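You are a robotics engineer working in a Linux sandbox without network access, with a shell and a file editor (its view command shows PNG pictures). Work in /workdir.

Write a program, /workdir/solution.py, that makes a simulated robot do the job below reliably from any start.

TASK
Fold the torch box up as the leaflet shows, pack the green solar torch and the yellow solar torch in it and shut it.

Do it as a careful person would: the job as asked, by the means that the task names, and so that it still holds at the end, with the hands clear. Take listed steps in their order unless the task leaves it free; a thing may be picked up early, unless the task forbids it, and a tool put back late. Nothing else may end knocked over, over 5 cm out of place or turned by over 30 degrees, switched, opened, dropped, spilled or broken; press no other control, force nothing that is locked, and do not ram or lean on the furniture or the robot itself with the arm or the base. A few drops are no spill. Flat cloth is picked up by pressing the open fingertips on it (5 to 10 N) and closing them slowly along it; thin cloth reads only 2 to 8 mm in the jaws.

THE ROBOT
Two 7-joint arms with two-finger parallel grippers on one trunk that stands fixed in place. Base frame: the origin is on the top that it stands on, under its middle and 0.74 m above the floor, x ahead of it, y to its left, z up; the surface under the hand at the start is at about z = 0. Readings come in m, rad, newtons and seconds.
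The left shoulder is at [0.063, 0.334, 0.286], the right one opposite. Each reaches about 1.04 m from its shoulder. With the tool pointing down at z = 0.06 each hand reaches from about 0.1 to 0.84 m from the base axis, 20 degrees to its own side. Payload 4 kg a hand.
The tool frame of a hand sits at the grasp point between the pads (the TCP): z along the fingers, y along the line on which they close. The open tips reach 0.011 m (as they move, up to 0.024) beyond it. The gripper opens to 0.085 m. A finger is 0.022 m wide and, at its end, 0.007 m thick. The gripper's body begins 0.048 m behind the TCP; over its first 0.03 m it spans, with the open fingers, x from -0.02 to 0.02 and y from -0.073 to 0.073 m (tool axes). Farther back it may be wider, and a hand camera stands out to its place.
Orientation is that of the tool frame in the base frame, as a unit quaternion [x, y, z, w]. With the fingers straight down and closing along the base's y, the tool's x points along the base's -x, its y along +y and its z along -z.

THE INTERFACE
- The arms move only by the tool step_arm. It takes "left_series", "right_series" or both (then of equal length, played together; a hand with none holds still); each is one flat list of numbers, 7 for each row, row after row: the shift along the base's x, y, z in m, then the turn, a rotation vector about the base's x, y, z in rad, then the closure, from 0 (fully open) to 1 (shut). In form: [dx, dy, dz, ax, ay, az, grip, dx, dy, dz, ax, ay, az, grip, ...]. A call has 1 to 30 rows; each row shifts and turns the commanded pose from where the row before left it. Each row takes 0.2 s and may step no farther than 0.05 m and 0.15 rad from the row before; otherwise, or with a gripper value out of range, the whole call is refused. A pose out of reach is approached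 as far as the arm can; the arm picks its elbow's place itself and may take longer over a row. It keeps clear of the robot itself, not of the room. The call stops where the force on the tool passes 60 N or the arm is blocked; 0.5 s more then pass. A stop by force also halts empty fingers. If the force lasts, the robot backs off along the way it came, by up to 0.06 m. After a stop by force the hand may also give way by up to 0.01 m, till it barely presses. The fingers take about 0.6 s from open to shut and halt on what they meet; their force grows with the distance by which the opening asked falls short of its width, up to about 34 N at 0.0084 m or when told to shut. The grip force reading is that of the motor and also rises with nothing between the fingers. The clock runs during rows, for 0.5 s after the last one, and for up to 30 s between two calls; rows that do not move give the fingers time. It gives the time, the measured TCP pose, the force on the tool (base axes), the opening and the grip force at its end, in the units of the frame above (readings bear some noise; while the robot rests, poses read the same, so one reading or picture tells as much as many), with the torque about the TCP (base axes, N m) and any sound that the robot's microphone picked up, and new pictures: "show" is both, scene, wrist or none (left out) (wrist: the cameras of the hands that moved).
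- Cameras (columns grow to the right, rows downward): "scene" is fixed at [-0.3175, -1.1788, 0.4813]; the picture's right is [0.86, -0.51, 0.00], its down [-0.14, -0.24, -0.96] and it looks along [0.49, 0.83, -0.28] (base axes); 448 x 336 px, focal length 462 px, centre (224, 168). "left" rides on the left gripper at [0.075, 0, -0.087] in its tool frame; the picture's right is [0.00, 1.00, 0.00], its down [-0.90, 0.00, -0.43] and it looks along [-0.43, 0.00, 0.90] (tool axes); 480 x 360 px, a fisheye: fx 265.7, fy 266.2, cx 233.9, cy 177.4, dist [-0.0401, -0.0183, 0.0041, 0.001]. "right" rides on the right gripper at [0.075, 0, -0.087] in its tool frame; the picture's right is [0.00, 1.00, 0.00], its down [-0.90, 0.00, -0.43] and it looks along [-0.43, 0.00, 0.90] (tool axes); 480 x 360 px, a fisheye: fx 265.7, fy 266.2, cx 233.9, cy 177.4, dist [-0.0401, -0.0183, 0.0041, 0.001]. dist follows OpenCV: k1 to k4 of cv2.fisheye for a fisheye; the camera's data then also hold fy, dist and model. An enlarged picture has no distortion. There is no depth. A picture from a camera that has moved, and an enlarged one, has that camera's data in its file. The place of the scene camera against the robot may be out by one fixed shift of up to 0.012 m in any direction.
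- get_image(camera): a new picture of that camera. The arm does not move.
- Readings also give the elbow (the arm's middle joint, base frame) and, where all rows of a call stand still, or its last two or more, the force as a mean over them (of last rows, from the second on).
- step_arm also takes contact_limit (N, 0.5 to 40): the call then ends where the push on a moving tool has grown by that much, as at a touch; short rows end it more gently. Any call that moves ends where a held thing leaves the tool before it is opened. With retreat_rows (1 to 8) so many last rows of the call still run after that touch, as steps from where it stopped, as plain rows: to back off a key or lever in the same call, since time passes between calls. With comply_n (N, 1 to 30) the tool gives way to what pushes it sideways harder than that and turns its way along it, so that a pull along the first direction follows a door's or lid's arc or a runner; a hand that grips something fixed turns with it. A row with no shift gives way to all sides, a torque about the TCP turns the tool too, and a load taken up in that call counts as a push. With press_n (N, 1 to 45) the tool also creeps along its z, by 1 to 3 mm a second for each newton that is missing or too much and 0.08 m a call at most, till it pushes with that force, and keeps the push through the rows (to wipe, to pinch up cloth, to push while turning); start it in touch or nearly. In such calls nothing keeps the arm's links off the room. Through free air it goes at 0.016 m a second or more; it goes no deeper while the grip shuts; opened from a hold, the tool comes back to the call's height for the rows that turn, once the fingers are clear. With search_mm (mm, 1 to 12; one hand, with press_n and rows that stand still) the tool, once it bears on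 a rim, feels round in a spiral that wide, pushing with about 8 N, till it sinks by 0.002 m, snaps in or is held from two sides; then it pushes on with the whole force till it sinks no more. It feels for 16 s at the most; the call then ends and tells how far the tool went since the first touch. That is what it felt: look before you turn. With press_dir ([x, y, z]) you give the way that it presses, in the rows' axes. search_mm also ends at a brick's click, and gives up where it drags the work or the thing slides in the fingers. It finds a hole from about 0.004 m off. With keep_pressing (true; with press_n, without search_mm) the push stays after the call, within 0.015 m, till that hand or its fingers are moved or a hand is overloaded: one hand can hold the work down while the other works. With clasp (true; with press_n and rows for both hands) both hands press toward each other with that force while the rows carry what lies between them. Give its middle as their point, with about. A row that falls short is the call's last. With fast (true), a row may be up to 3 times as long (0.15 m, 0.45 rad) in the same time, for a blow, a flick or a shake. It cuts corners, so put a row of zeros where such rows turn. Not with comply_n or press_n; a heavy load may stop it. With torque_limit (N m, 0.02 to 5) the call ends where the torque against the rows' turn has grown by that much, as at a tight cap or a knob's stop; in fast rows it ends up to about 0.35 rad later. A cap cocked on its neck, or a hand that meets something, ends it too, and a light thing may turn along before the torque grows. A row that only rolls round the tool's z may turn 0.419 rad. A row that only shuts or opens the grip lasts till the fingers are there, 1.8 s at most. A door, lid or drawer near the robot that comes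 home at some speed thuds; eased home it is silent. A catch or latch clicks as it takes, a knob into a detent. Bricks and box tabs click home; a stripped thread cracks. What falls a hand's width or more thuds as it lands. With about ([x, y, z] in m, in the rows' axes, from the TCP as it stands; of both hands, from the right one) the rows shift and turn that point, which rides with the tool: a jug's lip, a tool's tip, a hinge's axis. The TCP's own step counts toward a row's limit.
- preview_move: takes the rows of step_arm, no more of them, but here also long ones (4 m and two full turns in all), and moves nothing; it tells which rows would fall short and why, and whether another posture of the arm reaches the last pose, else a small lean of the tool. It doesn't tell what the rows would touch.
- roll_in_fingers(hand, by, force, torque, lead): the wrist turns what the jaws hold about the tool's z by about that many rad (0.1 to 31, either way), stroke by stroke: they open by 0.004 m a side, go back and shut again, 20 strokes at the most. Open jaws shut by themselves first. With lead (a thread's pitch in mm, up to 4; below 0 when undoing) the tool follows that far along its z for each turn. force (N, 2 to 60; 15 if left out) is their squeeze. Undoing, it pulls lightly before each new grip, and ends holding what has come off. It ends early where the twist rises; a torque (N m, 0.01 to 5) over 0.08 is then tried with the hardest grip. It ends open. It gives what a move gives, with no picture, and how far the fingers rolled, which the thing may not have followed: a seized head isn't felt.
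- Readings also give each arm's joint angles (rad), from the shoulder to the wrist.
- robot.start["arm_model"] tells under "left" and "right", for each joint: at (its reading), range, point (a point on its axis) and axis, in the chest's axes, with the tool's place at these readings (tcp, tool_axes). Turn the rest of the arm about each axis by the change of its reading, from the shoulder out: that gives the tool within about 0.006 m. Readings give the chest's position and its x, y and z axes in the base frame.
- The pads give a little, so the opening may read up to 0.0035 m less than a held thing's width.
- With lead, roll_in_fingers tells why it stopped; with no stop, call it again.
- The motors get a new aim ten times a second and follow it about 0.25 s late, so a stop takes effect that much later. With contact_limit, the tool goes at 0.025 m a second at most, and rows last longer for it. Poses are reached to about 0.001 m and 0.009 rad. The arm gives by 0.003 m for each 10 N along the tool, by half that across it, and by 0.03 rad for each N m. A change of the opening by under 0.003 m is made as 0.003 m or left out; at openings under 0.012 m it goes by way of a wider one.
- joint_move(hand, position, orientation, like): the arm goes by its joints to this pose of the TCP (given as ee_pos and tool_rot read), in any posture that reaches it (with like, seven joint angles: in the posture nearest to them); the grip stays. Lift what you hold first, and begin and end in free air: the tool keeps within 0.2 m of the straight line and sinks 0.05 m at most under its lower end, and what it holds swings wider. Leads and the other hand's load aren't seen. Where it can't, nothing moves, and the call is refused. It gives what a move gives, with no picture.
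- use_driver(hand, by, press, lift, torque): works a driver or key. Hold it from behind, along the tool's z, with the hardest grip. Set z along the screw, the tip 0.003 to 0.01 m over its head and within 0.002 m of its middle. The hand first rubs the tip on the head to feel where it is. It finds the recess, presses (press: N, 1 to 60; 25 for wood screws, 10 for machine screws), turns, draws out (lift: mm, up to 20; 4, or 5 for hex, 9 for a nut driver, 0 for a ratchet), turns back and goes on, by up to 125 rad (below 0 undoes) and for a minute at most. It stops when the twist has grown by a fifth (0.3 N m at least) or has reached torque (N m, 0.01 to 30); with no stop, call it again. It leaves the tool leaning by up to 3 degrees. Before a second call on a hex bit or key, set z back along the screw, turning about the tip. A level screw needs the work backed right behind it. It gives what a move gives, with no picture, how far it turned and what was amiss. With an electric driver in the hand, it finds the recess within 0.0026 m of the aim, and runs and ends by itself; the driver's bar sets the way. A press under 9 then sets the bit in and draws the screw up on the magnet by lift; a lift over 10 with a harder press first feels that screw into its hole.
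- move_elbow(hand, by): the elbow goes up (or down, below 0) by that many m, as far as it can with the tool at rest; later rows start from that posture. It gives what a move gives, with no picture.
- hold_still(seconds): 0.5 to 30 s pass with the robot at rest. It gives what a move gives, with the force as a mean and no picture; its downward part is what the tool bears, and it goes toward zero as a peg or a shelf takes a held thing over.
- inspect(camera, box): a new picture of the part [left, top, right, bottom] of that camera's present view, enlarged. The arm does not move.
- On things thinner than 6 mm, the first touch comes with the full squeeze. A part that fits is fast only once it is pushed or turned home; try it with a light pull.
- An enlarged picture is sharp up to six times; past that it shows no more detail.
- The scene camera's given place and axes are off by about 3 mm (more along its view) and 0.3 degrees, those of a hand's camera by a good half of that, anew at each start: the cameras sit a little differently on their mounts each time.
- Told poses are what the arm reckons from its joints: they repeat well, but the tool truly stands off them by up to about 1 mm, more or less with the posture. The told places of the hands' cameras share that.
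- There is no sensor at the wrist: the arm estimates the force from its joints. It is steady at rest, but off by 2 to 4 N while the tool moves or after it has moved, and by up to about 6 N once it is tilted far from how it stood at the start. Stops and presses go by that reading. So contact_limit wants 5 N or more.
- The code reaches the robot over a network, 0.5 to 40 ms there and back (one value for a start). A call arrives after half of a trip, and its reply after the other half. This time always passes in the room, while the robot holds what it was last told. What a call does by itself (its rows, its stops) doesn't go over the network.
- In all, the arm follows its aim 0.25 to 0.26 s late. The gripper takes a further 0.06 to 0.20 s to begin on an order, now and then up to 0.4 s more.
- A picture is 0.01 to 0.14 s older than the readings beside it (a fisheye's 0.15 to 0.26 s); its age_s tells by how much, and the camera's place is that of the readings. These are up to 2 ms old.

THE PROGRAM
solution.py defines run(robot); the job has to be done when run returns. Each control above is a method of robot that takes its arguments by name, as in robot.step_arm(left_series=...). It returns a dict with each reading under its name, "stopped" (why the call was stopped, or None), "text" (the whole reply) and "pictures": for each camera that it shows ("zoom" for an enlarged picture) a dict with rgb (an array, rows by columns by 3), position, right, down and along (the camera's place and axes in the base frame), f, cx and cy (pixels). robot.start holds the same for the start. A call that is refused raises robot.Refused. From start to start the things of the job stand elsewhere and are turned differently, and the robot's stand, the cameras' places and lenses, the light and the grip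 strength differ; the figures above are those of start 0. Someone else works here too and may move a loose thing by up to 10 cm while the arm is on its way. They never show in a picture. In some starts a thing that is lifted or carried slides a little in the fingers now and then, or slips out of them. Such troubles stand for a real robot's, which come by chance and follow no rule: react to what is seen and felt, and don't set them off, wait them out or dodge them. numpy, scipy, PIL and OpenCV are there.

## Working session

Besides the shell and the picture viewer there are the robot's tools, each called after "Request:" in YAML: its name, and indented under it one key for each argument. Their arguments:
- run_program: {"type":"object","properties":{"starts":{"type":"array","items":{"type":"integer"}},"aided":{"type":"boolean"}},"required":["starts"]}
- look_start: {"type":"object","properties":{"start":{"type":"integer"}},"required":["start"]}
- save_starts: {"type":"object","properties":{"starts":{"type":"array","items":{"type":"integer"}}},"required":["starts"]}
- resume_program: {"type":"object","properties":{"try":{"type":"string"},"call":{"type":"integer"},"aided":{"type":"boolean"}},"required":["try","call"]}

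Start 0 reads:
time: 0.0
left_ee_pos: [0.5388, -0.0671, 0.3096]
left_tool_rot: [0.0, 1.0, 0.0, 0.0]
left_ft_force: [0.0, 0.0, 0.0]
left_ft_torque: [0.0, 0.0, 0.0]
left_grip_width: 0.0851
left_grasp_force: 0.1
left_joint angles: [0.618, 0.852, -0.274, 0.562, 0.208, 1.742, 2.377]
left_elbow: [0.3199, 0.1521, 0.564]
right_ee_pos: [0.4364, -0.5079, 0.2385]
right_tool_rot: [0.0, 1.0, 0.0, 0.0]
right_ft_force: [0.0, 0.0, 0.0]
right_ft_torque: [0.0, 0.0, 0.0]
right_grip_width: 0.0851
right_grasp_force: 0.2
right_joint angles: [-0.019, 0.347, 0.579, 1.716, -0.206, 1.14, -2.485]
right_elbow: [0.2071, -0.339, 0.68]
chest position: [-0.0001, -0.0001, 0.2858]
chest axes: [[1.0, 0.0004, 0.0], [-0.0004, 1.0, 0.0], [0.0, 0.0, 1.0]]
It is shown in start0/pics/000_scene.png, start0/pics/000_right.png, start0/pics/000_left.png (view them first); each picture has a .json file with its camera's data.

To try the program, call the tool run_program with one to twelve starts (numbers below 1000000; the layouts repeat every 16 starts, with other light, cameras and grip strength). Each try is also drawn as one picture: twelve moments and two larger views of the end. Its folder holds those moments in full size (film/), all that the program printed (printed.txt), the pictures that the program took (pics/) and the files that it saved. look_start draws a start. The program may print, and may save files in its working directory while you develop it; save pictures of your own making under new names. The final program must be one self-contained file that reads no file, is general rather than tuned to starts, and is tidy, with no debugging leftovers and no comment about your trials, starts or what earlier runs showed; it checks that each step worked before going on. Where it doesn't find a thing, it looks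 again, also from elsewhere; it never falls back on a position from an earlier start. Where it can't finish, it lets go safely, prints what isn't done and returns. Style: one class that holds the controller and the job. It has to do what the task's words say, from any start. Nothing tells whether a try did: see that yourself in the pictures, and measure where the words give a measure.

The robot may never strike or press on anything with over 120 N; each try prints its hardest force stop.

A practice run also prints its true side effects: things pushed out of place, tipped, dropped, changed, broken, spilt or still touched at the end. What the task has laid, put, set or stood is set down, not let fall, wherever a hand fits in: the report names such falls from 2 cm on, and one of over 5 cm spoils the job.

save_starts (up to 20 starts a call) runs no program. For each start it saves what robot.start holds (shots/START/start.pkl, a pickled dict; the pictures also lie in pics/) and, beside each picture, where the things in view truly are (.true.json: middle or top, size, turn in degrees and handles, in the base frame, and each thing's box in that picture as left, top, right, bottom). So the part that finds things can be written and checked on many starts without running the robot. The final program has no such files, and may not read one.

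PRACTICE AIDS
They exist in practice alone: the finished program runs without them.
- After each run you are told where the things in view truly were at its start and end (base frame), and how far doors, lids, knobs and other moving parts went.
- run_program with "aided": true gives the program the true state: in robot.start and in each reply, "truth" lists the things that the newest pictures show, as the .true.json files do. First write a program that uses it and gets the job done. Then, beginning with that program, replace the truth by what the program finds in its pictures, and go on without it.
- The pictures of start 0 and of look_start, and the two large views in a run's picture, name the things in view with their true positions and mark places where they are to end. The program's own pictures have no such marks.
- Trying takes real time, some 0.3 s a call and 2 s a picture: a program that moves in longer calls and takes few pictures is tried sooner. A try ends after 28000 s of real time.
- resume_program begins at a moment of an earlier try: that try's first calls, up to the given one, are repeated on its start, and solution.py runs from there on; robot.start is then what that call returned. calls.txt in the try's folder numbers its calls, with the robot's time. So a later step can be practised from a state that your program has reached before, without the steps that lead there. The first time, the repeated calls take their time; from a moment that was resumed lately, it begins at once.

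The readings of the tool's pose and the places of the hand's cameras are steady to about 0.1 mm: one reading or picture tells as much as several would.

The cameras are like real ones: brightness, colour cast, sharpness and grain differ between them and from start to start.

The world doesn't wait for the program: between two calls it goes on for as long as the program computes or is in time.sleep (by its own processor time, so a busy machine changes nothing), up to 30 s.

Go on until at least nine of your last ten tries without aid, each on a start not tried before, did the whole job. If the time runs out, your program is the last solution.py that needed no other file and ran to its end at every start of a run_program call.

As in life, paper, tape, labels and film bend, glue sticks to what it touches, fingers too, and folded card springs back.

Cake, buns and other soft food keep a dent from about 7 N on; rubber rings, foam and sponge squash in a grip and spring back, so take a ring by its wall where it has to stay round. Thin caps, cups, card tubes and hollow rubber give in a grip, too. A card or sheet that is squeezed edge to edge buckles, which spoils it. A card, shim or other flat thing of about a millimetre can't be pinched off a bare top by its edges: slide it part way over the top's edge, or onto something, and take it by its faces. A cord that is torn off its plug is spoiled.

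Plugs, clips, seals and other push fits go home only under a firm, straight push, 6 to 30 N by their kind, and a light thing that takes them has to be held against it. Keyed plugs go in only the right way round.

```bash
cd /workdir; ls -laR . | head -60; nproc; free -g; python3 -V
```

```text
.:
total 16
drwxr-xr-x  4 agent agent 4096 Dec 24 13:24 .
drwxr-xr-x 22 root  root  4096 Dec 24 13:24 ..
drwxr-xr-x  2 agent agent 4096 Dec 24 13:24 pics
drwxr-xr-x  3 agent agent 4096 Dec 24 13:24 start0

./pics:
total 8
drwxr-xr-x 2 agent agent 4096 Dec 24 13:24 .
drwxr-xr-x 4 agent agent 4096 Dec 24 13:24 ..

./start0:
total 12
drwxr-xr-x 3 agent agent 4096 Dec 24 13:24 .
drwxr-xr-x 4 agent agent 4096 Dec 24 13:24 ..
drwxr-xr-x 2 agent agent 4096 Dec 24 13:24 pics

./start0/pics:
total 736
drwxr-xr-x 2 agent agent   4096 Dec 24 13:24 .
drwxr-xr-x 3 agent agent   4096 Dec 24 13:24 ..
-rw-r--r-- 1 agent agent    273 Jan  1  1970 000_left.json
-rw-r--r-- 1 agent agent 247993 Jan  1  1970 000_left.png
-rw-r--r-- 1 agent agent    273 Jan  1  1970 000_right.json
-rw-r--r-- 1 agent agent 258026 Jan  1  1970 000_right.png
-rw-r--r-- 1 agent agent    200 Jan  1  1970 000_scene.json
-rw-r--r-- 1 agent agent 222018 Jan  1  1970 000_scene.png
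2
               total        used        free      shared  buff/cache   available
Mem:               3           0           3           0           0           3
Swap:              0           0           0
Python 3.13.15
```

View /workdir/start0/pics/000_scene.png

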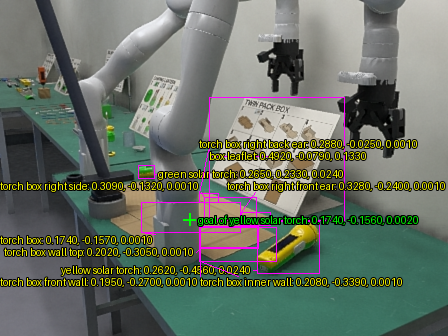

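View /workdir/start0/pics/000_right.png

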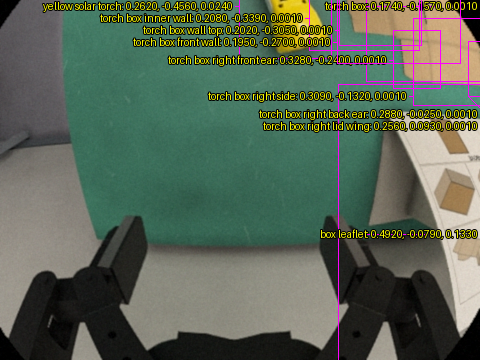

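View /workdir/start0/pics/000_left.png

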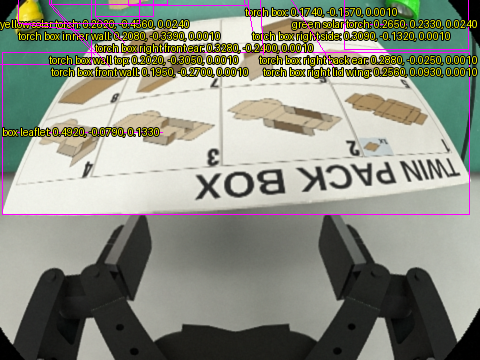

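Request:
save_starts:
  starts: [0,1,2,3,4,5,6,7,8,9,10,11,12,13,14,15]

```text
shots/0: start.pkl, pics/000_scene.true.json, pics/000_right.true.json, pics/000_left.true.json
shots/1: start.pkl, pics/000_scene.true.json, pics/000_right.true.json, pics/000_left.true.json
shots/2: start.pkl, pics/000_scene.true.json, pics/000_right.true.json, pics/000_left.true.json
shots/3: start.pkl, pics/000_scene.true.json, pics/000_right.true.json, pics/000_left.true.json
shots/4: start.pkl, pics/000_scene.true.json, pics/000_right.true.json, pics/000_left.true.json
shots/5: start.pkl, pics/000_scene.true.json, pics/000_right.true.json, pics/000_left.true.json
shots/6: start.pkl, pics/000_scene.true.json, pics/000_right.true.json, pics/000_left.true.json
shots/7: start.pkl, pics/000_scene.true.json, pics/000_right.true.json, pics/000_left.true.json
shots/8: start.pkl, pics/000_scene.true.json, pics/000_right.true.json, pics/000_left.true.json
shots/9: start.pkl, pics/000_scene.true.json, pics/000_right.true.json, pics/000_left.true.json
shots/10: start.pkl, pics/000_scene.true.json, pics/000_right.true.json, pics/000_left.true.json
shots/11: start.pkl, pics/000_scene.true.json, pics/000_right.true.json, pics/000_left.true.json
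shots/12: start.pkl, pics/000_scene.true.json, pics/000_right.true.json, pics/000_left.true.json
shots/13: start.pkl, pics/000_scene.true.json, pics/000_right.true.json, pics/000_left.true.json
shots/14: start.pkl, pics/000_scene.true.json, pics/000_right.true.json, pics/000_left.true.json
shots/15: start.pkl, pics/000_scene.true.json, pics/000_right.true.json, pics/000_left.true.json
```

```bash
cd /workdir; cat start0/pics/*.json; python3 -c "
import cv2, numpy, scipy, PIL; print(cv2.__version__, numpy.__version__, scipy.__version__, PIL.__version__)"; pip list 2>/dev/null
```

```text
{"position": [0.4639, -0.0677, 0.3964], "right": [-0.0002, 1.0, -0.0007], "down": [0.9036, 0.0005, 0.4284], "along": [0.4284, -0.0005, -0.9036], "f": 265.7, "cx": 233.9, "cy": 177.4, "fy": 266.2, "dist": [-0.0401, -0.0183, 0.0041, 0.001], "model": "fisheye", "age_s": 0.24}{"position": [0.3622, -0.5077, 0.3262], "right": [-0.0007, 1.0, -0.0014], "down": [0.9032, 0.0013, 0.4291], "along": [0.4291, -0.001, -0.9032], "f": 265.7, "cx": 233.9, "cy": 177.4, "fy": 266.2, "dist": [-0.0401, -0.0183, 0.0041, 0.001], "model": "fisheye", "age_s": 0.225}{"position": [-0.3175, -1.1788, 0.4813], "right": [0.8615, -0.5078, 0.0], "down": [-0.1431, -0.2428, -0.9595], "along": [0.4872, 0.8266, -0.2818], "f": 461.6, "cx": 224.0, "cy": 168.0, "age_s": 0.022}4.12.0 2.3.5 1.16.1 12.3.0
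```

```bash
cd /workdir; ls shots/0 shots/0/pics; cat shots/0/pics/000_scene.true.json; echo; python3 -c "
import pickle
s=pickle.load(open('shots/0/start.pkl','rb'))
for k,v in s.items():
    if k!='pictures': print(k, v)
print({k:{a:(b.shape if hasattr(b,'shape') else b) for a,b in v.items()} for k,v in s['pictures'].items()})
"
```

```text
shots/0:
pics
start.pkl

shots/0/pics:
000_left.json
000_left.png
000_left.true.json
000_right.json
000_right.png
000_right.true.json
000_scene.json
000_scene.png
000_scene.true.json
{"time_s": 0.0, "things": [{"name": "torch box", "centre": [0.174, -0.157, 0.001], "size": [0.207, 0.164, 0.002], "yaw": 10.0, "tilt": 0, "foot_top_z": [0.0, 0.002], "box": [141, 202, 240, 232]}, {"name": "green solar torch", "centre": [0.265, 0.233, 0.024], "size": [0.06, 0.06, 0.171], "yaw": -113.0, "tilt": 85, "foot_top_z": [-0.015, 0.062], "box": [138, 165, 154, 178]}, {"name": "torch box inside", "top": [0.174, -0.156, 0.002], "size": [0.181, 0.131], "yaw": 10.0}, {"name": "yellow solar torch", "centre": [0.262, -0.456, 0.024], "size": [0.06, 0.06, 0.171], "yaw": -72.0, "tilt": 85, "foot_top_z": [-0.015, 0.062], "box": [257, 221, 319, 273]}, {"name": "box leaflet", "centre": [0.492, -0.079, 0.133], "size": [0.42, 0.193, 0.265], "yaw": -85.0, "tilt": 0, "foot_top_z": [0.0, 0.265], "box": [209, 97, 344, 220]}, {"name": "torch box inner wall", "centre": [0.208, -0.339, 0.001], "handles": [[0.212, -0.364, 0.001]], "moves": "turns", "axis": [-0.98, -0.18, 0.0], "pivot": [0.202, -0.307, 0.001], "now": -0.0, "shut_open": [90.0, 0.0], "box": [200, 227, 276, 261]}, {"name": "torch box right front ear", "centre": [0.328, -0.24, 0.001], "handles": [[0.328, -0.263, 0.001]], "moves": "turns", "axis": [-0.98, -0.18, 0.0], "pivot": [0.323, -0.211, 0.001], "now":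 -0.0, "shut_open": [90.0, 0.0], "box": [241, 212, 270, 225]}, {"name": "torch box right side", "centre": [0.309, -0.132, 0.001], "moves": "turns", "axis": [0.18, -0.98, 0.0], "pivot": [0.276, -0.138, 0.001], "now": -0.0, "shut_open": [90.0, 0.0], "box": [204, 197, 256, 218]}, {"name": "torch box wall top", "centre": [0.202, -0.305, 0.001], "moves": "turns", "axis": [-0.98, -0.18, 0.0], "pivot": [0.201, -0.303, 0.001], "now": -0.0, "shut_open": [90.0, 0.0], "box": [200, 226, 258, 248]}, {"name": "torch box right back ear", "centre": [0.288, -0.025, 0.001], "handles": [[0.28, -0.004, 0.001]], "moves": "turns", "axis": [0.98, 0.18, 0.0], "pivot": [0.294, -0.054, 0.001], "now": 0.0, "shut_open": [90.0, 0.0], "box": [199, 193, 218, 202]}, {"name": "torch box front wall", "centre": [0.195, -0.27, 0.001], "moves": "turns", "axis": [-0.98, -0.18, 0.0], "pivot": [0.189, -0.238, 0.001], "now": -0.0, "shut_open": [90.0, 0.0], "box": [199, 218, 257, 247]}, {"name": "torch box right lid wing", "centre": [0.256, 0.093, 0.001], "handles": [[0.278, 0.114, 0.001]], "moves": "turns", "axis": [0.18, -0.98, 0.0], "pivot": [0.231, 0.084, 0.001], "now": 0.0, "shut_open": [90.0, 0.0]}]}
stopped None
text time: 0.0
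left_ee_pos: [0.5388, -0.0671, 0.3096]
left_tool_rot: [0.0, 1.0, 0.0, 0.0]
left_ft_force: [0.0, 0.0, 0.0]
left_ft_torque: [0.0, 0.0, 0.0]
left_grip_width: 0.0851
left_grasp_force: 0.1
left_joint angles: [0.618, 0.852, -0.274, 0.562, 0.208, 1.742, 2.377]
left_elbow: [0.3199, 0.1521, 0.564]
right_ee_pos: [0.4364, -0.5079, 0.2385]
right_tool_rot: [0.0, 1.0, 0.0, 0.0]
right_ft_force: [0.0, 0.0, 0.0]
right_ft_torque: [0.0, 0.0, 0.0]
right_grip_width: 0.0851
right_grasp_force: 0.2
right_joint angles: [-0.019, 0.347, 0.579, 1.716, -0.206, 1.14, -2.485]
right_elbow: [0.2071, -0.339, 0.68]
chest position: [-0.0001, -0.0001, 0.2858]
chest axes: [[1.0, 0.0004, 0.0], [-0.0004, 1.0, 0.0], [0.0, 0.0, 1.0]]
time 0.0
left_ee_pos [0.5388, -0.0671, 0.3096]
left_tool_rot [0.0, 1.0, 0.0, 0.0]
left_ft_force [0.0, 0.0, 0.0]
left_ft_torque [0.0, 0.0, 0.0]
left_grip_width 0.0851
left_grasp_force 0.1
left_joint angles [0.618, 0.852, -0.274, 0.562, 0.208, 1.742, 2.377]
left_elbow [0.3199, 0.1521, 0.564]
right_ee_pos [0.4364, -0.5079, 0.2385]
right_tool_rot [0.0, 1.0, 0.0, 0.0]
right_ft_force [0.0, 0.0, 0.0]
right_ft_torque [0.0, 0.0, 0.0]
right_grip_width 0.0851
right_grasp_force 0.2
right_joint angles [-0.019, 0.347, 0.579, 1.716, -0.206, 1.14, -2.485]
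right_elbow [0.2071, -0.339, 0.68]
chest position [-0.0001, -0.0001, 0.2858]
chest axes [[1.0, 0.0004, 0.0], [-0.0004, 1.0, 0.0], [0.0, 0.0, 1.0]]
arm_model {'left': {'at': [0.61785, 0.85207, -0.27489, 0.56287, 0.20839, 1.74254, 2.37661], 'range': [[-3.05433, 3.05433], [-2.19911, 2.19911], [-3.05433, 3.05433], [0.03491, 2.53073], [-3.05433, 3.05433], [-2.04204, 2.04204], [-3.05433, 3.05433]], 'point': [[0.06, 0.33, -0.1283], [0.0631, 0.3344, 0.0], [0.1959, 0.2479, 0.1385], [0.3205, 0.1518, 0.2784], [0.4641, 0.0052, 0.3152], [0.5393, -0.0673, 0.3332], [0.539, -0.0674, 0.1657]], 'axis': [[0.0, 0.0, -1.0], [0.5793, 0.8151, 0.0], [0.6135, -0.436, 0.6584], [0.7032, 0.681, -0.2043], [0.7106, -0.6826, 0.1703], [0.6928, 0.7211, -0.0004], [-0.0006, 0.0001, -1.0]], 'slides': [False, False, False, False, False, False, False], 'tcp': [0.5389, -0.0674, 0.0237], 'tool_axes': [[-1.0, 0.0004, 0.0006], [0.0004, 1.0, 0.0001], [-0.0006, 0.0001, -1.0]]}, 'right': {'at': [-0.0185, 0.3475, 0.57893, 1.71496, -0.2063, 1.14057, -2.48483], 'range': [[-3.05433, 3.05433], [-2.19911, 2.19911], [-3.05433, 3.05433], [0.03491, 2.53073], [-3.05433, 3.05433], [-2.04204, 2.04204], [-3.05433, 3.05433]], 'point': [[0.06, -0.33, -0.1283], [0.0599, -0.3354, 0.0], [0.1314, -0.3431, 0.1978], [0.2064, -0.3391, 0.3945], [0.3598, -0.4495, 0.3063], [0.4362, -0.5082, 0.2622], [0.4362, -0.508, 0.0947]], 'axis': [[0.0, 0.0, 1.0], [0.0185, 0.9998, 0.0], [-0.3404, 0.0063, -0.9403], [0.5299, 0.8274, -0.1863], [-0.7198, 0.5549, 0.4171], [0.6105, 0.792, -0.0001], [0.0001, 0.0001, 1.0]], 'slides': [False, False, False, False, False, False, False], 'tcp': [0.4362, -0.508, -0.0473], 'tool_axes': [[-1.0, -0.0001, 0.0001], [-0.0001, 1.0, -0.0001], [-0.0001, -0.0001, -1.0]]}}
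{'scene': {'position': (3,), 'right': (3,), 'down': (3,), 'along': (3,), 'f': 461.6, 'cx': 224.0, 'cy': 168.0, 'age_s': 0.022, 'rgb': (336, 448, 3)}, 'right': {'position': (3,), 'right': (3,), 'down': (3,), 'along': (3,), 'f': 265.7, 'cx': 233.9, 'cy': 177.4, 'fy': 266.2, 'dist': (4,), 'model': 'fisheye', 'age_s': 0.225, 'rgb': (360, 480, 3)}, 'left': {'position': (3,), 'right': (3,), 'down': (3,), 'along': (3,), 'f': 265.7, 'cx': 233.9, 'cy': 177.4, 'fy': 266.2, 'dist': (4,), 'model': 'fisheye', 'age_s': 0.24, 'rgb': (360, 480, 3)}}
```

```bash
cd /workdir; cat > montage.py <<'E'
import pickle, numpy as np, cv2
ims=[]
for i in range(16):
    s=pickle.load(open(f'shots/{i}/start.pkl','rb'))
    im=s['pictures']['scene']['rgb'][:,:,::-1].copy()
    cv2.putText(im,str(i),(5,25),0,0.8,(0,0,255),2)
    ims.append(im)
cv2.imwrite('m_scene.png',np.vstack([np.hstack(ims[r*4:r*4+4]) for r in range(4)]))
E
python3 montage.py
```

```text
(no output)
```

View /workdir/m_scene.png

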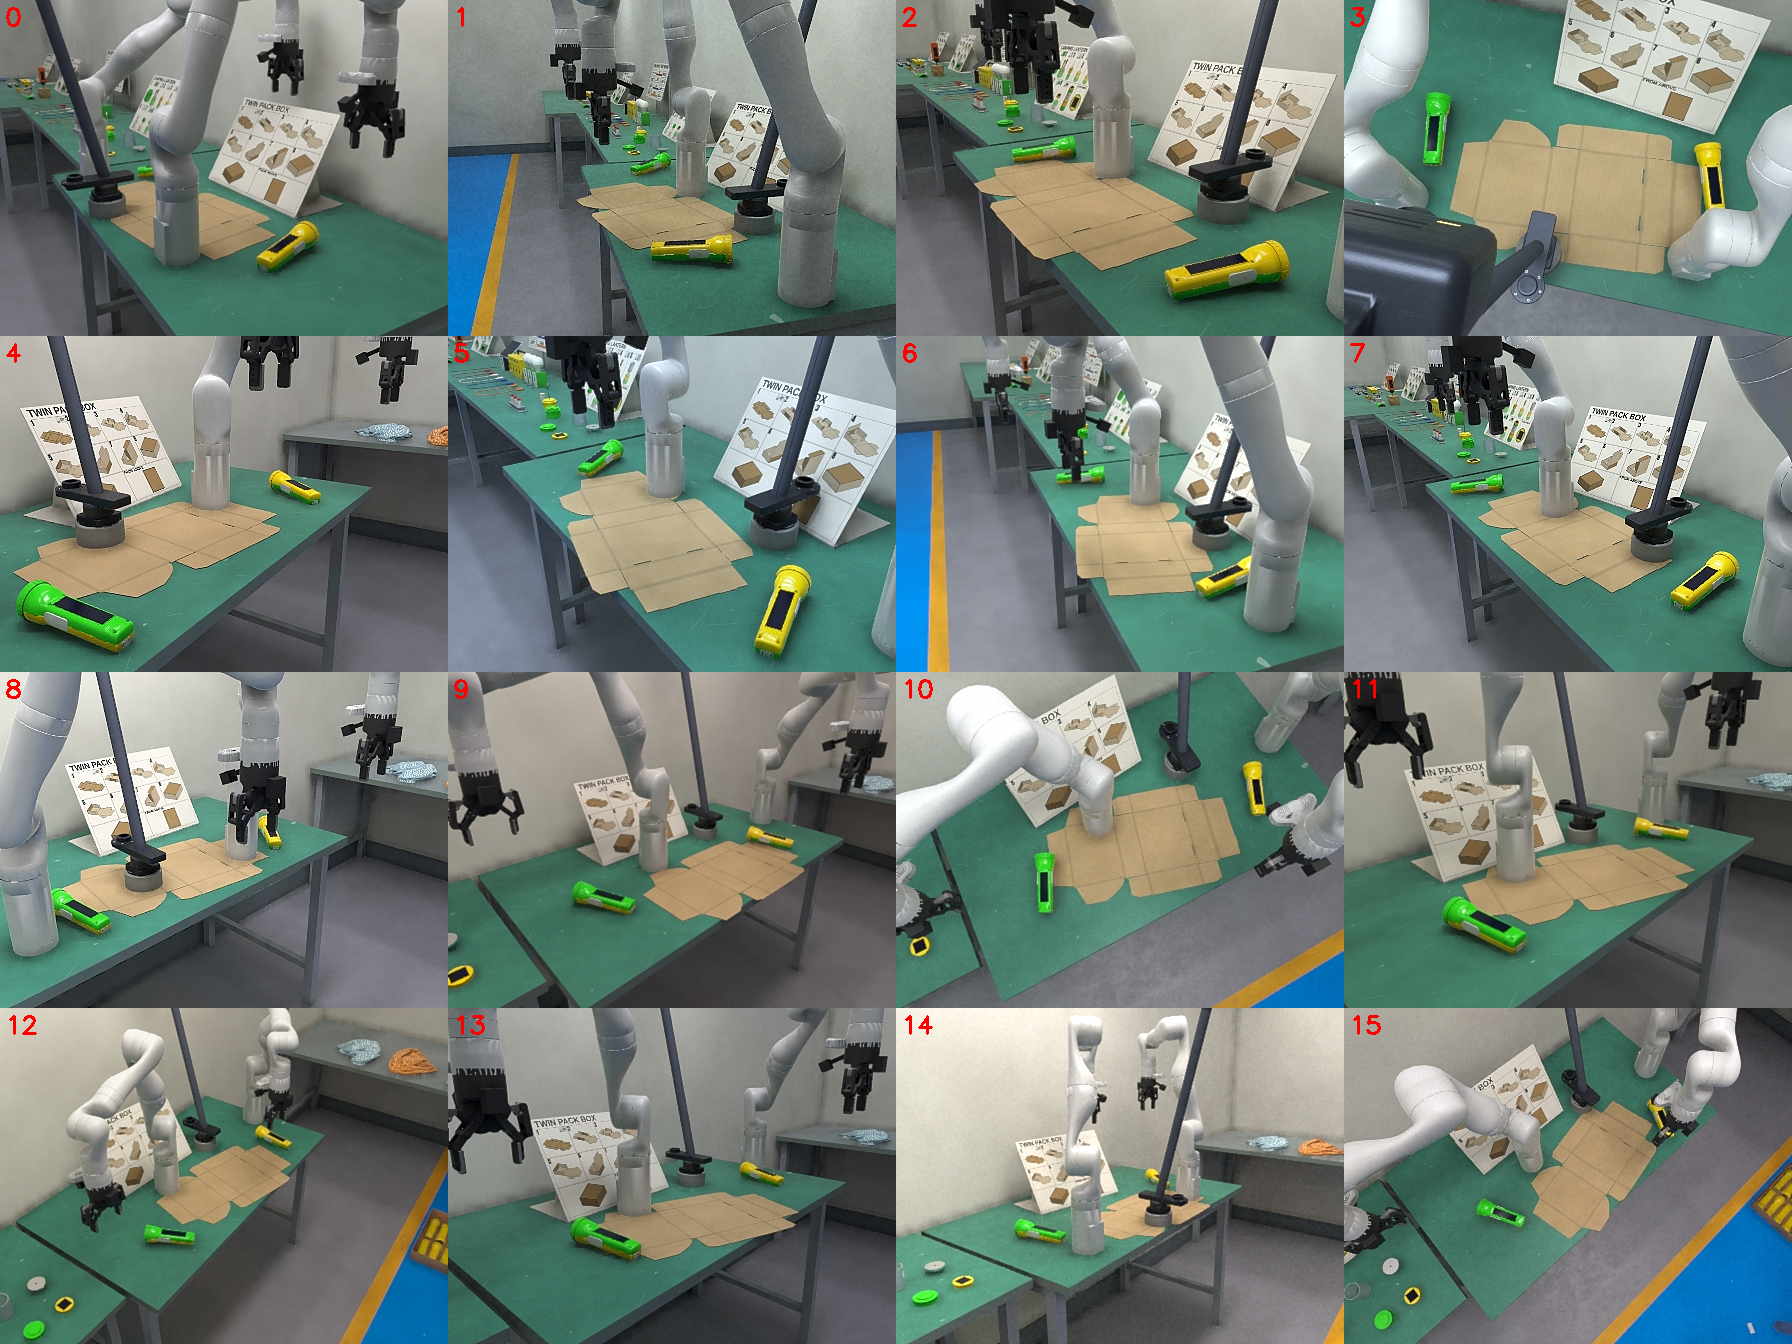

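```bash
cd /workdir; cat > dump.py <<'E'
import pickle, numpy as np, json
for i in range(16):
    s=pickle.load(open(f'shots/{i}/start.pkl','rb'))
    th={}
    for c in ['scene','left','right']:
        for t in json.load(open(f'shots/{i}/pics/000_{c}.true.json'))['things']:
            th[t['name']]=t
    print('==',i,'L',s['left_ee_pos'],s['left_tool_rot'],'R',s['right_ee_pos'],s['right_tool_rot'],'chest',s['chest position'])
    print('   shoulder',s['arm_model']['left']['point'][0],s['arm_model']['right']['point'][0],'scene',s['pictures']['scene']['position'], s['pictures']['scene']['f'])
    for n in ['torch box','green solar torch','yellow solar torch','box leaflet']:
        t=th.get(n)
        if t: print('   ',n,t['centre'],t['size'],t['yaw'])
E
python3 dump.py; python3 - <<'E'
import json
for i in [3,10]:
  th={}
  for c in ['scene','left','right']:
    for t in json.load(open(f'/workdir/shots/{i}/pics/000_{c}.true.json'))['things']:
        t.pop('box',None); th[t['name']]=t
  for t in th.values(): print(t)
  print()
E
```

```text
== 0 L [0.5388, -0.0671, 0.3096] [0.0, 1.0, 0.0, 0.0] R [0.4364, -0.5079, 0.2385] [0.0, 1.0, 0.0, 0.0] chest [-0.0001, -0.0001, 0.2858]
   shoulder [0.06, 0.33, -0.1283] [0.06, -0.33, -0.1283] scene [-0.3175 -1.1788  0.4813] 461.6
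    torch box [0.174, -0.157, 0.001] [0.207, 0.164, 0.002] 10.0
    green solar torch [0.265, 0.233, 0.024] [0.06, 0.06, 0.171] -113.0
    yellow solar torch [0.262, -0.456, 0.024] [0.06, 0.06, 0.171] -72.0
    box leaflet [0.492, -0.079, 0.133] [0.42, 0.193, 0.265] -85.0
== 1 L [0.3755, -0.0193, 0.2497] [0.0, 1.0, 0.0, 0.0] R [0.4116, -0.4485, 0.3073] [0.0, 1.0, 0.0, 0.0] chest [-0.0001, -0.0, 0.2858]
   shoulder [0.06, 0.33, -0.1283] [0.06, -0.33, -0.1283] scene [0.5042 1.0133 0.4357] 461.6
    torch box [0.193, -0.121, 0.001] [0.207, 0.164, 0.002] -166.0
    green solar torch [0.118, -0.633, 0.024] [0.06, 0.06, 0.171] 122.0
    yellow solar torch [0.211, 0.136, 0.024] [0.06, 0.06, 0.171] 68.0
== 2 L [0.3764, -0.0141, 0.2738] [0.0, 1.0, 0.0, 0.0] R [0.2067, -0.781, 0.264] [0.002, 1.0, 0.0, 0.0] chest [-0.0, -0.0001, 0.2857]
   shoulder [0.06, 0.33, -0.1283] [0.06, -0.33, -0.1283] scene [0.606  0.5983 0.3744] 445.6
    torch box [0.216, -0.157, 0.001] [0.207, 0.164, 0.002] -179.0
    green solar torch [0.159, -0.535, 0.024] [0.06, 0.06, 0.171] 75.0
    yellow solar torch [0.179, 0.191, 0.024] [0.06, 0.06, 0.171] 73.0
== 3 L [0.5413, -0.045, 0.2976] [0.0, 1.0, 0.0, 0.0] R [0.4746, -0.5091, 0.3165] [-0.002, 1.0, -0.001, -0.001] chest [0.0001, -0.0001, 0.286]
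   shoulder [0.06, 0.33, -0.1283] [0.06, -0.33, -0.1283] scene [-0.1253 -0.0999  1.064 ] 461.6
    torch box [0.167, -0.128, 0.001] [0.207, 0.164, 0.002] 5.0
    green solar torch [0.233, 0.312, 0.024] [0.06, 0.06, 0.171] -80.0
    yellow solar torch [0.245, -0.356, 0.024] [0.06, 0.06, 0.171] -75.0
    box leaflet [0.494, -0.157, 0.133] [0.42, 0.193, 0.265] -97.0
== 4 L [0.4148, 0.6276, 0.2733] [0.0, 1.0, 0.0, 0.0] R [0.3739, 0.0435, 0.3358] [0.0, 1.0, 0.001, 0.0] chest [0.0, 0.0, 0.2858]
   shoulder [0.06, 0.33, -0.1283] [0.06, -0.33, -0.1283] scene [ 0.7105 -0.6188  0.374 ] 454.3
    torch box [0.114, 0.154, 0.001] [0.207, 0.164, 0.002] 173.0
    green solar torch [0.236, -0.257, 0.024] [0.06, 0.06, 0.171] 97.0
    yellow solar torch [0.209, 0.522, 0.024] [0.06, 0.06, 0.171] 64.0
== 5 L [0.372, -0.0572, 0.3237] [0.0, 1.0, 0.0, 0.001] R [0.0624, -0.6768, 0.3134] [-0.001, 1.0, 0.0, -0.001] chest [-0.0002, 0.0001, 0.2858]
   shoulder [0.06, 0.33, -0.1283] [0.06, -0.33, -0.1283] scene [0.6408 0.5413 0.5094] 439.1
    torch box [0.208, -0.145, 0.001] [0.207, 0.164, 0.002] 168.0
    green solar torch [0.121, -0.576, 0.024] [0.06, 0.06, 0.171] 119.0
    yellow solar torch [0.183, 0.189, 0.024] [0.06, 0.06, 0.171] 119.0
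== 6 L [0.3756, -0.027, 0.2457] [0.0, 1.0, -0.001, 0.0] R [0.4547, -0.6324, 0.2467] [0.0, 1.0, 0.0, 0.001] chest [0.0, 0.0, 0.2859]
   shoulder [0.06, 0.33, -0.1283] [0.06, -0.33, -0.1283] scene [0.6127 0.9673 0.6046] 461.6
    torch box [0.193, -0.043, 0.001] [0.207, 0.164, 0.002] 166.0
    green solar torch [0.208, -0.566, 0.024] [0.06, 0.06, 0.171] 75.0
    yellow solar torch [0.068, 0.202, 0.024] [0.06, 0.06, 0.171] 99.0
== 7 L [0.3701, -0.0702, 0.3453] [-0.001, 1.0, 0.0, 0.001] R [0.2068, -0.7808, 0.2582] [-0.002, 1.0, 0.0, 0.0] chest [0.0, -0.0, 0.2858]
   shoulder [0.06, 0.33, -0.1283] [0.06, -0.33, -0.1283] scene [0.621  0.5276 0.4744] 371.5
    torch box [0.097, -0.155, 0.001] [0.207, 0.164, 0.002] -177.0
    green solar torch [0.186, -0.618, 0.024] [0.06, 0.06, 0.171] 62.0
    yellow solar torch [0.03, 0.169, 0.024] [0.06, 0.06, 0.171] 95.0
== 8 L [0.4059, 0.4313, 0.2995] [0.0, 1.0, 0.0, 0.0] R [0.3756, 0.0207, 0.2453] [0.0, 1.0, 0.0, 0.0] chest [0.0001, 0.0001, 0.2858]
   shoulder [0.06, 0.33, -0.1283] [0.06, -0.33, -0.1283] scene [ 0.9282 -0.6574  0.5809] 461.6
    torch box [0.0, 0.175, 0.001] [0.207, 0.164, 0.002] 172.0
    green solar torch [0.046, -0.219, 0.024] [0.06, 0.06, 0.171] 100.0
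    yellow solar torch [0.043, 0.488, 0.024] [0.06, 0.06, 0.171] 50.0
== 9 L [0.541, -0.0397, 0.3184] [0.001, 1.0, 0.0, -0.001] R [0.0674, -0.8053, 0.2535] [0.0, 1.0, 0.0, 0.0] chest [-0.0001, -0.0001, 0.286]
   shoulder [0.06, 0.33, -0.1283] [0.06, -0.33, -0.1283] scene [ 0.8453 -0.9759  0.545 ] 330.4
    torch box [0.267, -0.111, 0.001] [0.207, 0.164, 0.002] 180.0
    green solar torch [0.152, -0.587, 0.024] [0.06, 0.06, 0.171] 118.0
    yellow solar torch [0.235, 0.121, 0.024] [0.06, 0.06, 0.171] 108.0
== 10 L [0.4535, -0.0755, 0.347] [0.0, 1.0, 0.0, 0.0] R [0.2065, -0.781, 0.2779] [-0.001, 1.0, 0.0, 0.0] chest [-0.0001, 0.0001, 0.2858]
   shoulder [0.06, 0.33, -0.1283] [0.06, -0.33, -0.1283] scene [ 0.4912 -0.4788  1.1054] 370.3
    torch box [0.202, -0.167, 0.001] [0.207, 0.164, 0.002] 164.0
    green solar torch [0.169, -0.559, 0.024] [0.06, 0.06, 0.171] 66.0
    yellow solar torch [0.2, 0.168, 0.024] [0.06, 0.06, 0.171] 64.0
== 11 L [0.4528, -0.0798, 0.3469] [0.0, 1.0, 0.0, 0.0] R [0.1692, -0.6623, 0.3169] [0.0, 1.0, 0.0, 0.001] chest [-0.0, -0.0001, 0.2857]
   shoulder [0.06, 0.33, -0.1283] [0.06, -0.33, -0.1283] scene [ 0.7791 -0.9099  0.4304] 383.6
    torch box [0.215, -0.152, 0.001] [0.207, 0.164, 0.002] 159.0
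    green solar torch [0.229, -0.552, 0.024] [0.06, 0.06, 0.171] 100.0
    yellow solar torch [0.178, 0.194, 0.024] [0.06, 0.06, 0.171] 112.0
== 12 L [0.3741, -0.0419, 0.2773] [0.0, 1.0, 0.0, 0.0] R [0.225, -0.7762, 0.2578] [-0.001, 1.0, 0.0, 0.0] chest [-0.0001, -0.0, 0.2859]
   shoulder [0.06, 0.33, -0.1283] [0.06, -0.33, -0.1283] scene [ 1.0615 -1.4007  1.1834] 461.6
    torch box [0.244, -0.089, 0.001] [0.207, 0.164, 0.002] 166.0
    green solar torch [0.254, -0.553, 0.024] [0.06, 0.06, 0.171] 120.0
    yellow solar torch [0.245, 0.199, 0.024] [0.06, 0.06, 0.171] 86.0
== 13 L [0.5416, -0.0402, 0.3089] [0.0, 1.0, 0.0, 0.0] R [0.2071, -0.7816, 0.25] [0.0, 1.0, 0.0, 0.0] chest [-0.0001, -0.0002, 0.286]
   shoulder [0.06, 0.33, -0.1283] [0.06, -0.33, -0.1283] scene [ 0.8479 -1.04    0.402 ] 383.8
    torch box [0.256, -0.193, 0.001] [0.207, 0.164, 0.002] 161.0
    green solar torch [0.195, -0.542, 0.024] [0.06, 0.06, 0.171] 100.0
    yellow solar torch [0.175, 0.198, 0.024] [0.06, 0.06, 0.171] 79.0
== 14 L [0.3732, -0.052, 0.3327] [0.0, 1.0, -0.001, 0.002] R [0.3978, -0.5419, 0.3448] [0.0, 1.0, 0.0, 0.0] chest [-0.0, -0.0, 0.2858]
   shoulder [0.06, 0.33, -0.1283] [0.06, -0.33, -0.1283] scene [-0.8323  1.3525  0.5994] 461.6
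    torch box [0.096, -0.156, 0.001] [0.207, 0.164, 0.002] 0.0
    green solar torch [0.235, 0.358, 0.024] [0.06, 0.06, 0.171] -76.0
    yellow solar torch [0.267, -0.432, 0.024] [0.06, 0.06, 0.171] -123.0
    box leaflet [0.475, -0.033, 0.133] [0.42, 0.193, 0.265] -98.0
== 15 L [0.3756, -0.0061, 0.2728] [0.0, 1.0, 0.0, -0.001] R [0.0686, -0.8053, 0.2893] [0.001, 1.0, 0.001, 0.0] chest [-0.0001, -0.0001, 0.2857]
   shoulder [0.06, 0.33, -0.1283] [0.06, -0.33, -0.1283] scene [ 0.4903 -0.5162  1.1281] 303.8
    torch box [0.222, -0.085, 0.001] [0.207, 0.164, 0.002] -167.0
    green solar torch [0.154, -0.548, 0.024] [0.06, 0.06, 0.171] 118.0
    yellow solar torch [0.279, 0.181, 0.024] [0.06, 0.06, 0.171] 65.0
{'name': 'torch box', 'centre': [0.167, -0.128, 0.001], 'size': [0.207, 0.164, 0.002], 'yaw': 5.0, 'tilt': 0, 'foot_top_z': [0.0, 0.002]}
{'name': 'green solar torch', 'centre': [0.233, 0.312, 0.024], 'size': [0.06, 0.06, 0.171], 'yaw': -80.0, 'tilt': 85, 'foot_top_z': [-0.015, 0.062]}
{'name': 'torch box inside', 'top': [0.167, -0.127, 0.002], 'size': [0.181, 0.131], 'yaw': 5.0}
{'name': 'yellow solar torch', 'centre': [0.245, -0.356, 0.024], 'size': [0.06, 0.06, 0.171], 'yaw': -75.0, 'tilt': 85, 'foot_top_z': [-0.015, 0.062]}
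{'name': 'box leaflet', 'centre': [0.494, -0.157, 0.133], 'size': [0.42, 0.193, 0.265], 'yaw': -97.0, 'tilt': 0, 'foot_top_z': [0.0, 0.265]}
{'name': 'torch box right side', 'centre': [0.304, -0.117, 0.001], 'moves': 'turns', 'axis': [0.08, -1.0, 0.0], 'pivot': [0.271, -0.12, 0.001], 'now': -0.0, 'shut_open': [90.0, 0.0]}
{'name': 'torch box right back ear', 'centre': [0.295, -0.008, 0.001], 'handles': [[0.289, 0.014, 0.001]], 'moves': 'turns', 'axis': [1.0, 0.08, 0.0], 'pivot': [0.298, -0.038, 0.001], 'now': 0.0, 'shut_open': [90.0, 0.0]}
{'name': 'torch box right front ear', 'centre': [0.312, -0.226, 0.001], 'handles': [[0.309, -0.249, 0.001]], 'moves': 'turns', 'axis': [-1.0, -0.08, 0.0], 'pivot': [0.31, -0.197, 0.001], 'now': -0.0, 'shut_open': [90.0, 0.0]}
{'name': 'torch box right lid wing', 'centre': [0.275, 0.112, 0.001], 'handles': [[0.298, 0.131, 0.001]], 'moves': 'turns', 'axis': [0.08, -1.0, 0.0], 'pivot': [0.249, 0.106, 0.001], 'now': 0.0, 'shut_open': [90.0, 0.0]}

{'name': 'torch box', 'centre': [0.202, -0.167, 0.001], 'size': [0.207, 0.164, 0.002], 'yaw': 164.0, 'tilt': 0, 'foot_top_z': [0.0, 0.002]}
{'name': 'green solar torch', 'centre': [0.169, -0.559, 0.024], 'size': [0.06, 0.06, 0.171], 'yaw': 66.0, 'tilt': 85, 'foot_top_z': [-0.015, 0.062]}
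{'name': 'torch box inside', 'top': [0.202, -0.168, 0.002], 'size': [0.181, 0.131], 'yaw': 164.0}
{'name': 'yellow solar torch', 'centre': [0.2, 0.168, 0.024], 'size': [0.06, 0.06, 0.171], 'yaw': 64.0, 'tilt': 85, 'foot_top_z': [-0.015, 0.062]}
{'name': 'solar lid', 'centre': [0.167, -0.95, 0.005], 'size': [0.053, 0.053, 0.01], 'yaw': 90.0, 'tilt': 0, 'foot_top_z': [0.0, 0.01]}
{'name': 'mirror cone', 'centre': [0.037, -0.95, 0.009], 'size': [0.055, 0.052, 0.018], 'yaw': 90.0, 'tilt': 0, 'foot_top_z': [0.0, 0.018]}
{'name': 'torch box left front ear', 'centre': [0.363, -0.099, 0.001], 'handles': [[0.357, -0.074, 0.001]], 'moves': 'turns', 'axis': [0.96, -0.27, 0.0], 'pivot': [0.356, -0.128, 0.001], 'now': -0.0, 'shut_open': [90.0, 0.0]}
{'name': 'torch box left side', 'centre': [0.334, -0.204, 0.001], 'moves': 'turns', 'axis': [-0.27, -0.96, 0.0], 'pivot': [0.302, -0.195, 0.001], 'now': 0.0, 'shut_open': [90.0, 0.0]}
{'name': 'torch box wall top', 'centre': [0.243, -0.022, 0.001], 'moves': 'turns', 'axis': [0.96, -0.27, 0.0], 'pivot': [0.242, -0.024, 0.001], 'now': -0.0, 'shut_open': [90.0, 0.0]}
{'name': 'torch box inner wall', 'centre': [0.253, 0.012, 0.001], 'handles': [[0.259, 0.035, 0.001]], 'moves': 'turns', 'axis': [0.96, -0.27, 0.0], 'pivot': [0.244, -0.02, 0.001], 'now': -0.0, 'shut_open': [90.0, 0.0]}
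{'name': 'torch box front wall', 'centre': [0.233, -0.056, 0.001], 'moves': 'turns', 'axis': [0.96, -0.27, 0.0], 'pivot': [0.224, -0.088, 0.001], 'now': -0.0, 'shut_open': [90.0, 0.0]}
{'name': 'torch box lid flap', 'centre': [0.111, -0.488, 0.001], 'handles': [[0.105, -0.51, 0.001]], 'moves': 'turns', 'axis': [-0.96, 0.27, 0.0], 'pivot': [0.119, -0.461, 0.001], 'now': -0.0, 'shut_open': [90.0, 0.0]}
{'name': 'lantern globe', 'centre': [0.037, -1.07, 0.03], 'size': [0.054, 0.053, 0.06], 'yaw': 90.0, 'tilt': 0, 'foot_top_z': [0.0, 0.06]}
{'name': 'torch box left back ear', 'centre': [0.303, -0.309, 0.001], 'handles': [[0.285, -0.327, 0.001]], 'moves': 'turns', 'axis': [-0.96, 0.27, 0.0], 'pivot': [0.312, -0.281, 0.001], 'now': 0.0, 'shut_open': [90.0, 0.0]}
```

Request:
look_start:
  start: 4

```text
time: 0.0
left_ee_pos: [0.4148, 0.6276, 0.2733]
left_tool_rot: [0.0, 1.0, 0.0, 0.0]
left_ft_force: [0.0, 0.0, 0.0]
left_ft_torque: [0.0, 0.0, 0.0]
left_grip_width: 0.0853
left_grasp_force: 0.1
left_joint angles: [-0.688, 0.396, 0.019, 1.47, -0.007, 1.276, -2.433]
left_elbow: [0.182, 0.4369, 0.6741]
right_ee_pos: [0.3739, 0.0435, 0.3358]
right_tool_rot: [0.0, 1.0, 0.001, 0.0]
right_ft_force: [0.0, 0.0, 0.0]
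right_ft_torque: [0.0, 0.0, 0.0]
right_grip_width: 0.0853
right_grasp_force: 0.0
right_joint angles: [0.878, 0.426, 0.016, 1.22, -0.007, 1.494, 2.278]
right_elbow: [0.1752, -0.2, 0.669]
chest position: [0.0, 0.0, 0.2858]
chest axes: [[1.0, -0.0002, 0.0], [0.0002, 1.0, 0.0], [0.0, 0.0, 1.0]]
pictures: runs/002_start4/pics/000_scene.png, runs/002_start4/pics/000_right.png, runs/002_start4/pics/000_left.png
```

```bash
cd /workdir; cat > solution.py <<'E'
import numpy as np, cv2
def run(robot):
    s = robot.start
    for t in s.get('truth', []): print(t)
    r = robot.inspect(camera='scene', box=[205, 90, 350, 220])
    print(r['text'])
    print({k:(v.shape if hasattr(v,'shape') else v) for k,v in r['pictures']['zoom'].items()})
    r = robot.inspect(camera='scene', box=[60, 160, 260, 280])
E
```

```text
(no output)
```

Request:
run_program:
  starts: [0]
  aided: true

```text
start 0: the program ran to its end; ended at 0 s after 2 calls; force stops 0; side effects: none; picture: runs/003_start0/film.png
truly, at the start (base frame, m): torch box middle [0.174, -0.157, 0.001], turned 10.0 degrees; green solar torch middle [0.265, 0.233, 0.024], turned -113.0 degrees; torch box inside top [0.174, -0.156, 0.002], turned 10.0 degrees; yellow solar torch middle [0.262, -0.456, 0.024], turned -72.0 degrees; box leaflet middle [0.492, -0.079, 0.133], turned -85.0 degrees; torch box inner wall middle [0.208, -0.339, 0.001], turned to -0.0 degrees (shut 90.0, open 0.0); torch box right front ear middle [0.328, -0.24, 0.001], turned to -0.0 degrees (shut 90.0, open 0.0); torch box right side middle [0.309, -0.132, 0.001], turned to -0.0 degrees (shut 90.0, open 0.0); torch box wall top middle [0.202, -0.305, 0.001], turned to -0.0 degrees (shut 90.0, open 0.0); torch box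 right back ear middle [0.288, -0.025, 0.001], turned to 0.0 degrees (shut 90.0, open 0.0); torch box front wall middle [0.195, -0.27, 0.001], turned to -0.0 degrees (shut 90.0, open 0.0); torch box right lid wing middle [0.256, 0.093, 0.001], turned to 0.0 degrees (shut 90.0, open 0.0)
truly, at the end (base frame, m): torch box middle [0.174, -0.157, 0.001], turned 10.0 degrees; green solar torch middle [0.265, 0.233, 0.024], turned -113.0 degrees; torch box inside top [0.174, -0.156, 0.002], turned 10.0 degrees; yellow solar torch middle [0.262, -0.456, 0.024], turned -72.0 degrees; box leaflet middle [0.492, -0.079, 0.133], turned -85.0 degrees; torch box inner wall middle [0.208, -0.339, 0.001], turned to -0.0 degrees (shut 90.0, open 0.0); torch box right front ear middle [0.328, -0.24, 0.001], turned to -0.0 degrees (shut 90.0, open 0.0); torch box wall top middle [0.202, -0.305, 0.001], turned to -0.0 degrees (shut 90.0, open 0.0); torch box right side middle [0.309, -0.132, 0.001], turned to -0.0 degrees (shut 90.0, open 0.0); torch box right back ear middle [0.288, -0.025, 0.001], turned to 0.0 degrees (shut 90.0, open 0.0); torch box front wall middle [0.195, -0.27, 0.001], turned to -0.0 degrees (shut 90.0, open 0.0); torch box right lid wing middle [0.256, 0.093, 0.001], turned to 0.0 degrees (shut 90.0, open 0.0)
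truly, parts that move: torch box inner wall turns from 90 (shut) to 0 (open) degrees: -0 at the start, -0 to -0 on the way, -0 at the end; torch box right front ear turns from 90 (shut) to 0 (open) degrees: -0 at the start, -0 to -0 on the way, -0 at the end; torch box right side turns from 90 (shut) to 0 (open) degrees: -0 at the start, -0 to -0 on the way, -0 at the end; torch box wall top turns from 90 (shut) to 0 (open) degrees: -0 at the start, -0 to -0 on the way, -0 at the end; torch box right back ear turns from 90 (shut) to 0 (open) degrees: 0 at the start, 0 to 0 on the way, 0 at the end; torch box front wall turns from 90 (shut) to 0 (open) degrees: -0 at the start, -0 to -0 on the way, -0 at the end; torch box right lid wing turns from 90 (shut) to 0 (open) degrees: 0 at the start, 0 to 0 on the way, 0 at the end
{'name': 'torch box', 'centre': [0.174, -0.157, 0.001], 'size': [0.207, 0.164, 0.002], 'yaw': 10.0, 'tilt': 0, 'foot_top_z': [0.0, 0.002]}
{'name': 'green solar torch', 'centre': [0.265, 0.233, 0.024], 'size': [0.06, 0.06, 0.171], 'yaw': -113.0, 'tilt': 85, 'foot_top_z': [-0.015, 0.062]}
{'name': 'torch box inside', 'top': [0.174, -0.156, 0.002], 'size': [0.181, 0.131], 'yaw': 10.0}
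{'name': 'yellow solar torch', 'centre': [0.262, -0.456, 0.024], 'size': [0.06, 0.06, 0.171], 'yaw': -72.0, 'tilt': 85, 'foot_top_z': [-0.015, 0.062]}
{'name': 'box leaflet', 'centre': [0.492, -0.079, 0.133], 'size': [0.42, 0.193, 0.265], 'yaw': -85.0, 'tilt': 0, 'foot_top_z': [0.0, 0.265]}
{'name': 'torch box inner wall', 'centre': [0.208, -0.339, 0.001], 'handles': [[0.212, -0.364, 0.001]], 'moves': 'turns', 'axis': [-0.98, -0.18, 0.0], 'pivot': [0.202, -0.307, 0.001], 'now': -0.0, 'shut_open': [90.0, 0.0]}
{'name': 'torch box right front ear', 'centre': [0.328, -0.24, 0.001], 'handles': [[0.328, -0.263, 0.001]], 'moves': 'turns', 'axis': [-0.98, -0.18, 0.0], 'pivot': [0.323, -0.211, 0.001], 'now': -0.0, 'shut_open': [90.0, 0.0]}
{'name': 'torch box right side', 'centre': [0.309, -0.132, 0.001], 'moves': 'turns', 'axis': [0.18, -0.98, 0.0], 'pivot': [0.276, -0.138, 0.001], 'now': -0.0, 'shut_open': [90.0, 0.0]}
{'name': 'torch box wall top', 'centre': [0.202, -0.305, 0.001], 'moves': 'turns', 'axis': [-0.98, -0.18, 0.0], 'pivot': [0.201, -0.303, 0.001], 'now': -0.0, 'shut_open': [90.0, 0.0]}
{'name': 'torch box right back ear', 'centre': [0.288, -0.025, 0.001], 'handles': [[0.28, -0.004, 0.001]], 'moves': 'turns', 'axis': [0.98, 0.18, 0.0], 'pivot': [0.294, -0.054, 0.001], 'now': 0.0, 'shut_open': [90.0, 0.0]}
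{'name': 'torch box front wall', 'centre': [0.195, -0.27, 0.001], 'moves': 'turns', 'axis': [-0.98, -0.18, 0.0], 'pivot': [0.189, -0.238, 0.001], 'now': -0.0, 'shut_open': [90.0, 0.0]}
{'name': 'torch box right lid wing', 'centre': [0.256, 0.093, 0.001], 'handles': [[0.278, 0.114, 0.001]], 'moves': 'turns', 'axis': [0.18, -0.98, 0.0], 'pivot': [0.231, 0.084, 0.001], 'now': 0.0, 'shut_open': [90.0, 0.0]}
2.58 times; it has an f, cx and cy of its own
{'position': (3,), 'right': (3,), 'down': (3,), 'along': (3,), 'f': 1193.0, 'cx': 85.7, 'cy': 201.6, 'age_s': 0.025, 'rgb': (336, 448, 3)}
```

```bash
cd /workdir; ls -R runs/003_start0 | head -40; cat runs/003_start0/calls.txt; python3 -c "
import cv2
im=cv2.imread('runs/003_start0/pics/'+sorted(__import__('os').listdir('runs/003_start0/pics'))[0]) 
"
```

```text
runs/003_start0:
calls.txt
film
film.png
pics
printed.txt
solution.py

runs/003_start0/film:
00_0s.png
01_0s.png
02_0s.png
03_0s.png
04_0s.png
05_0s.png
06_0s.png
07_0s.png
08_0s.png
09_0s.png
10_0s.png
11_0s.png

runs/003_start0/pics:
000_left.json
000_left.png
000_right.json
000_right.png
000_scene.json
000_scene.png
001_zoom.json
001_zoom.png
002_zoom.json
002_zoom.png
1 0.1 s inspect
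2 0.1 s inspect
```

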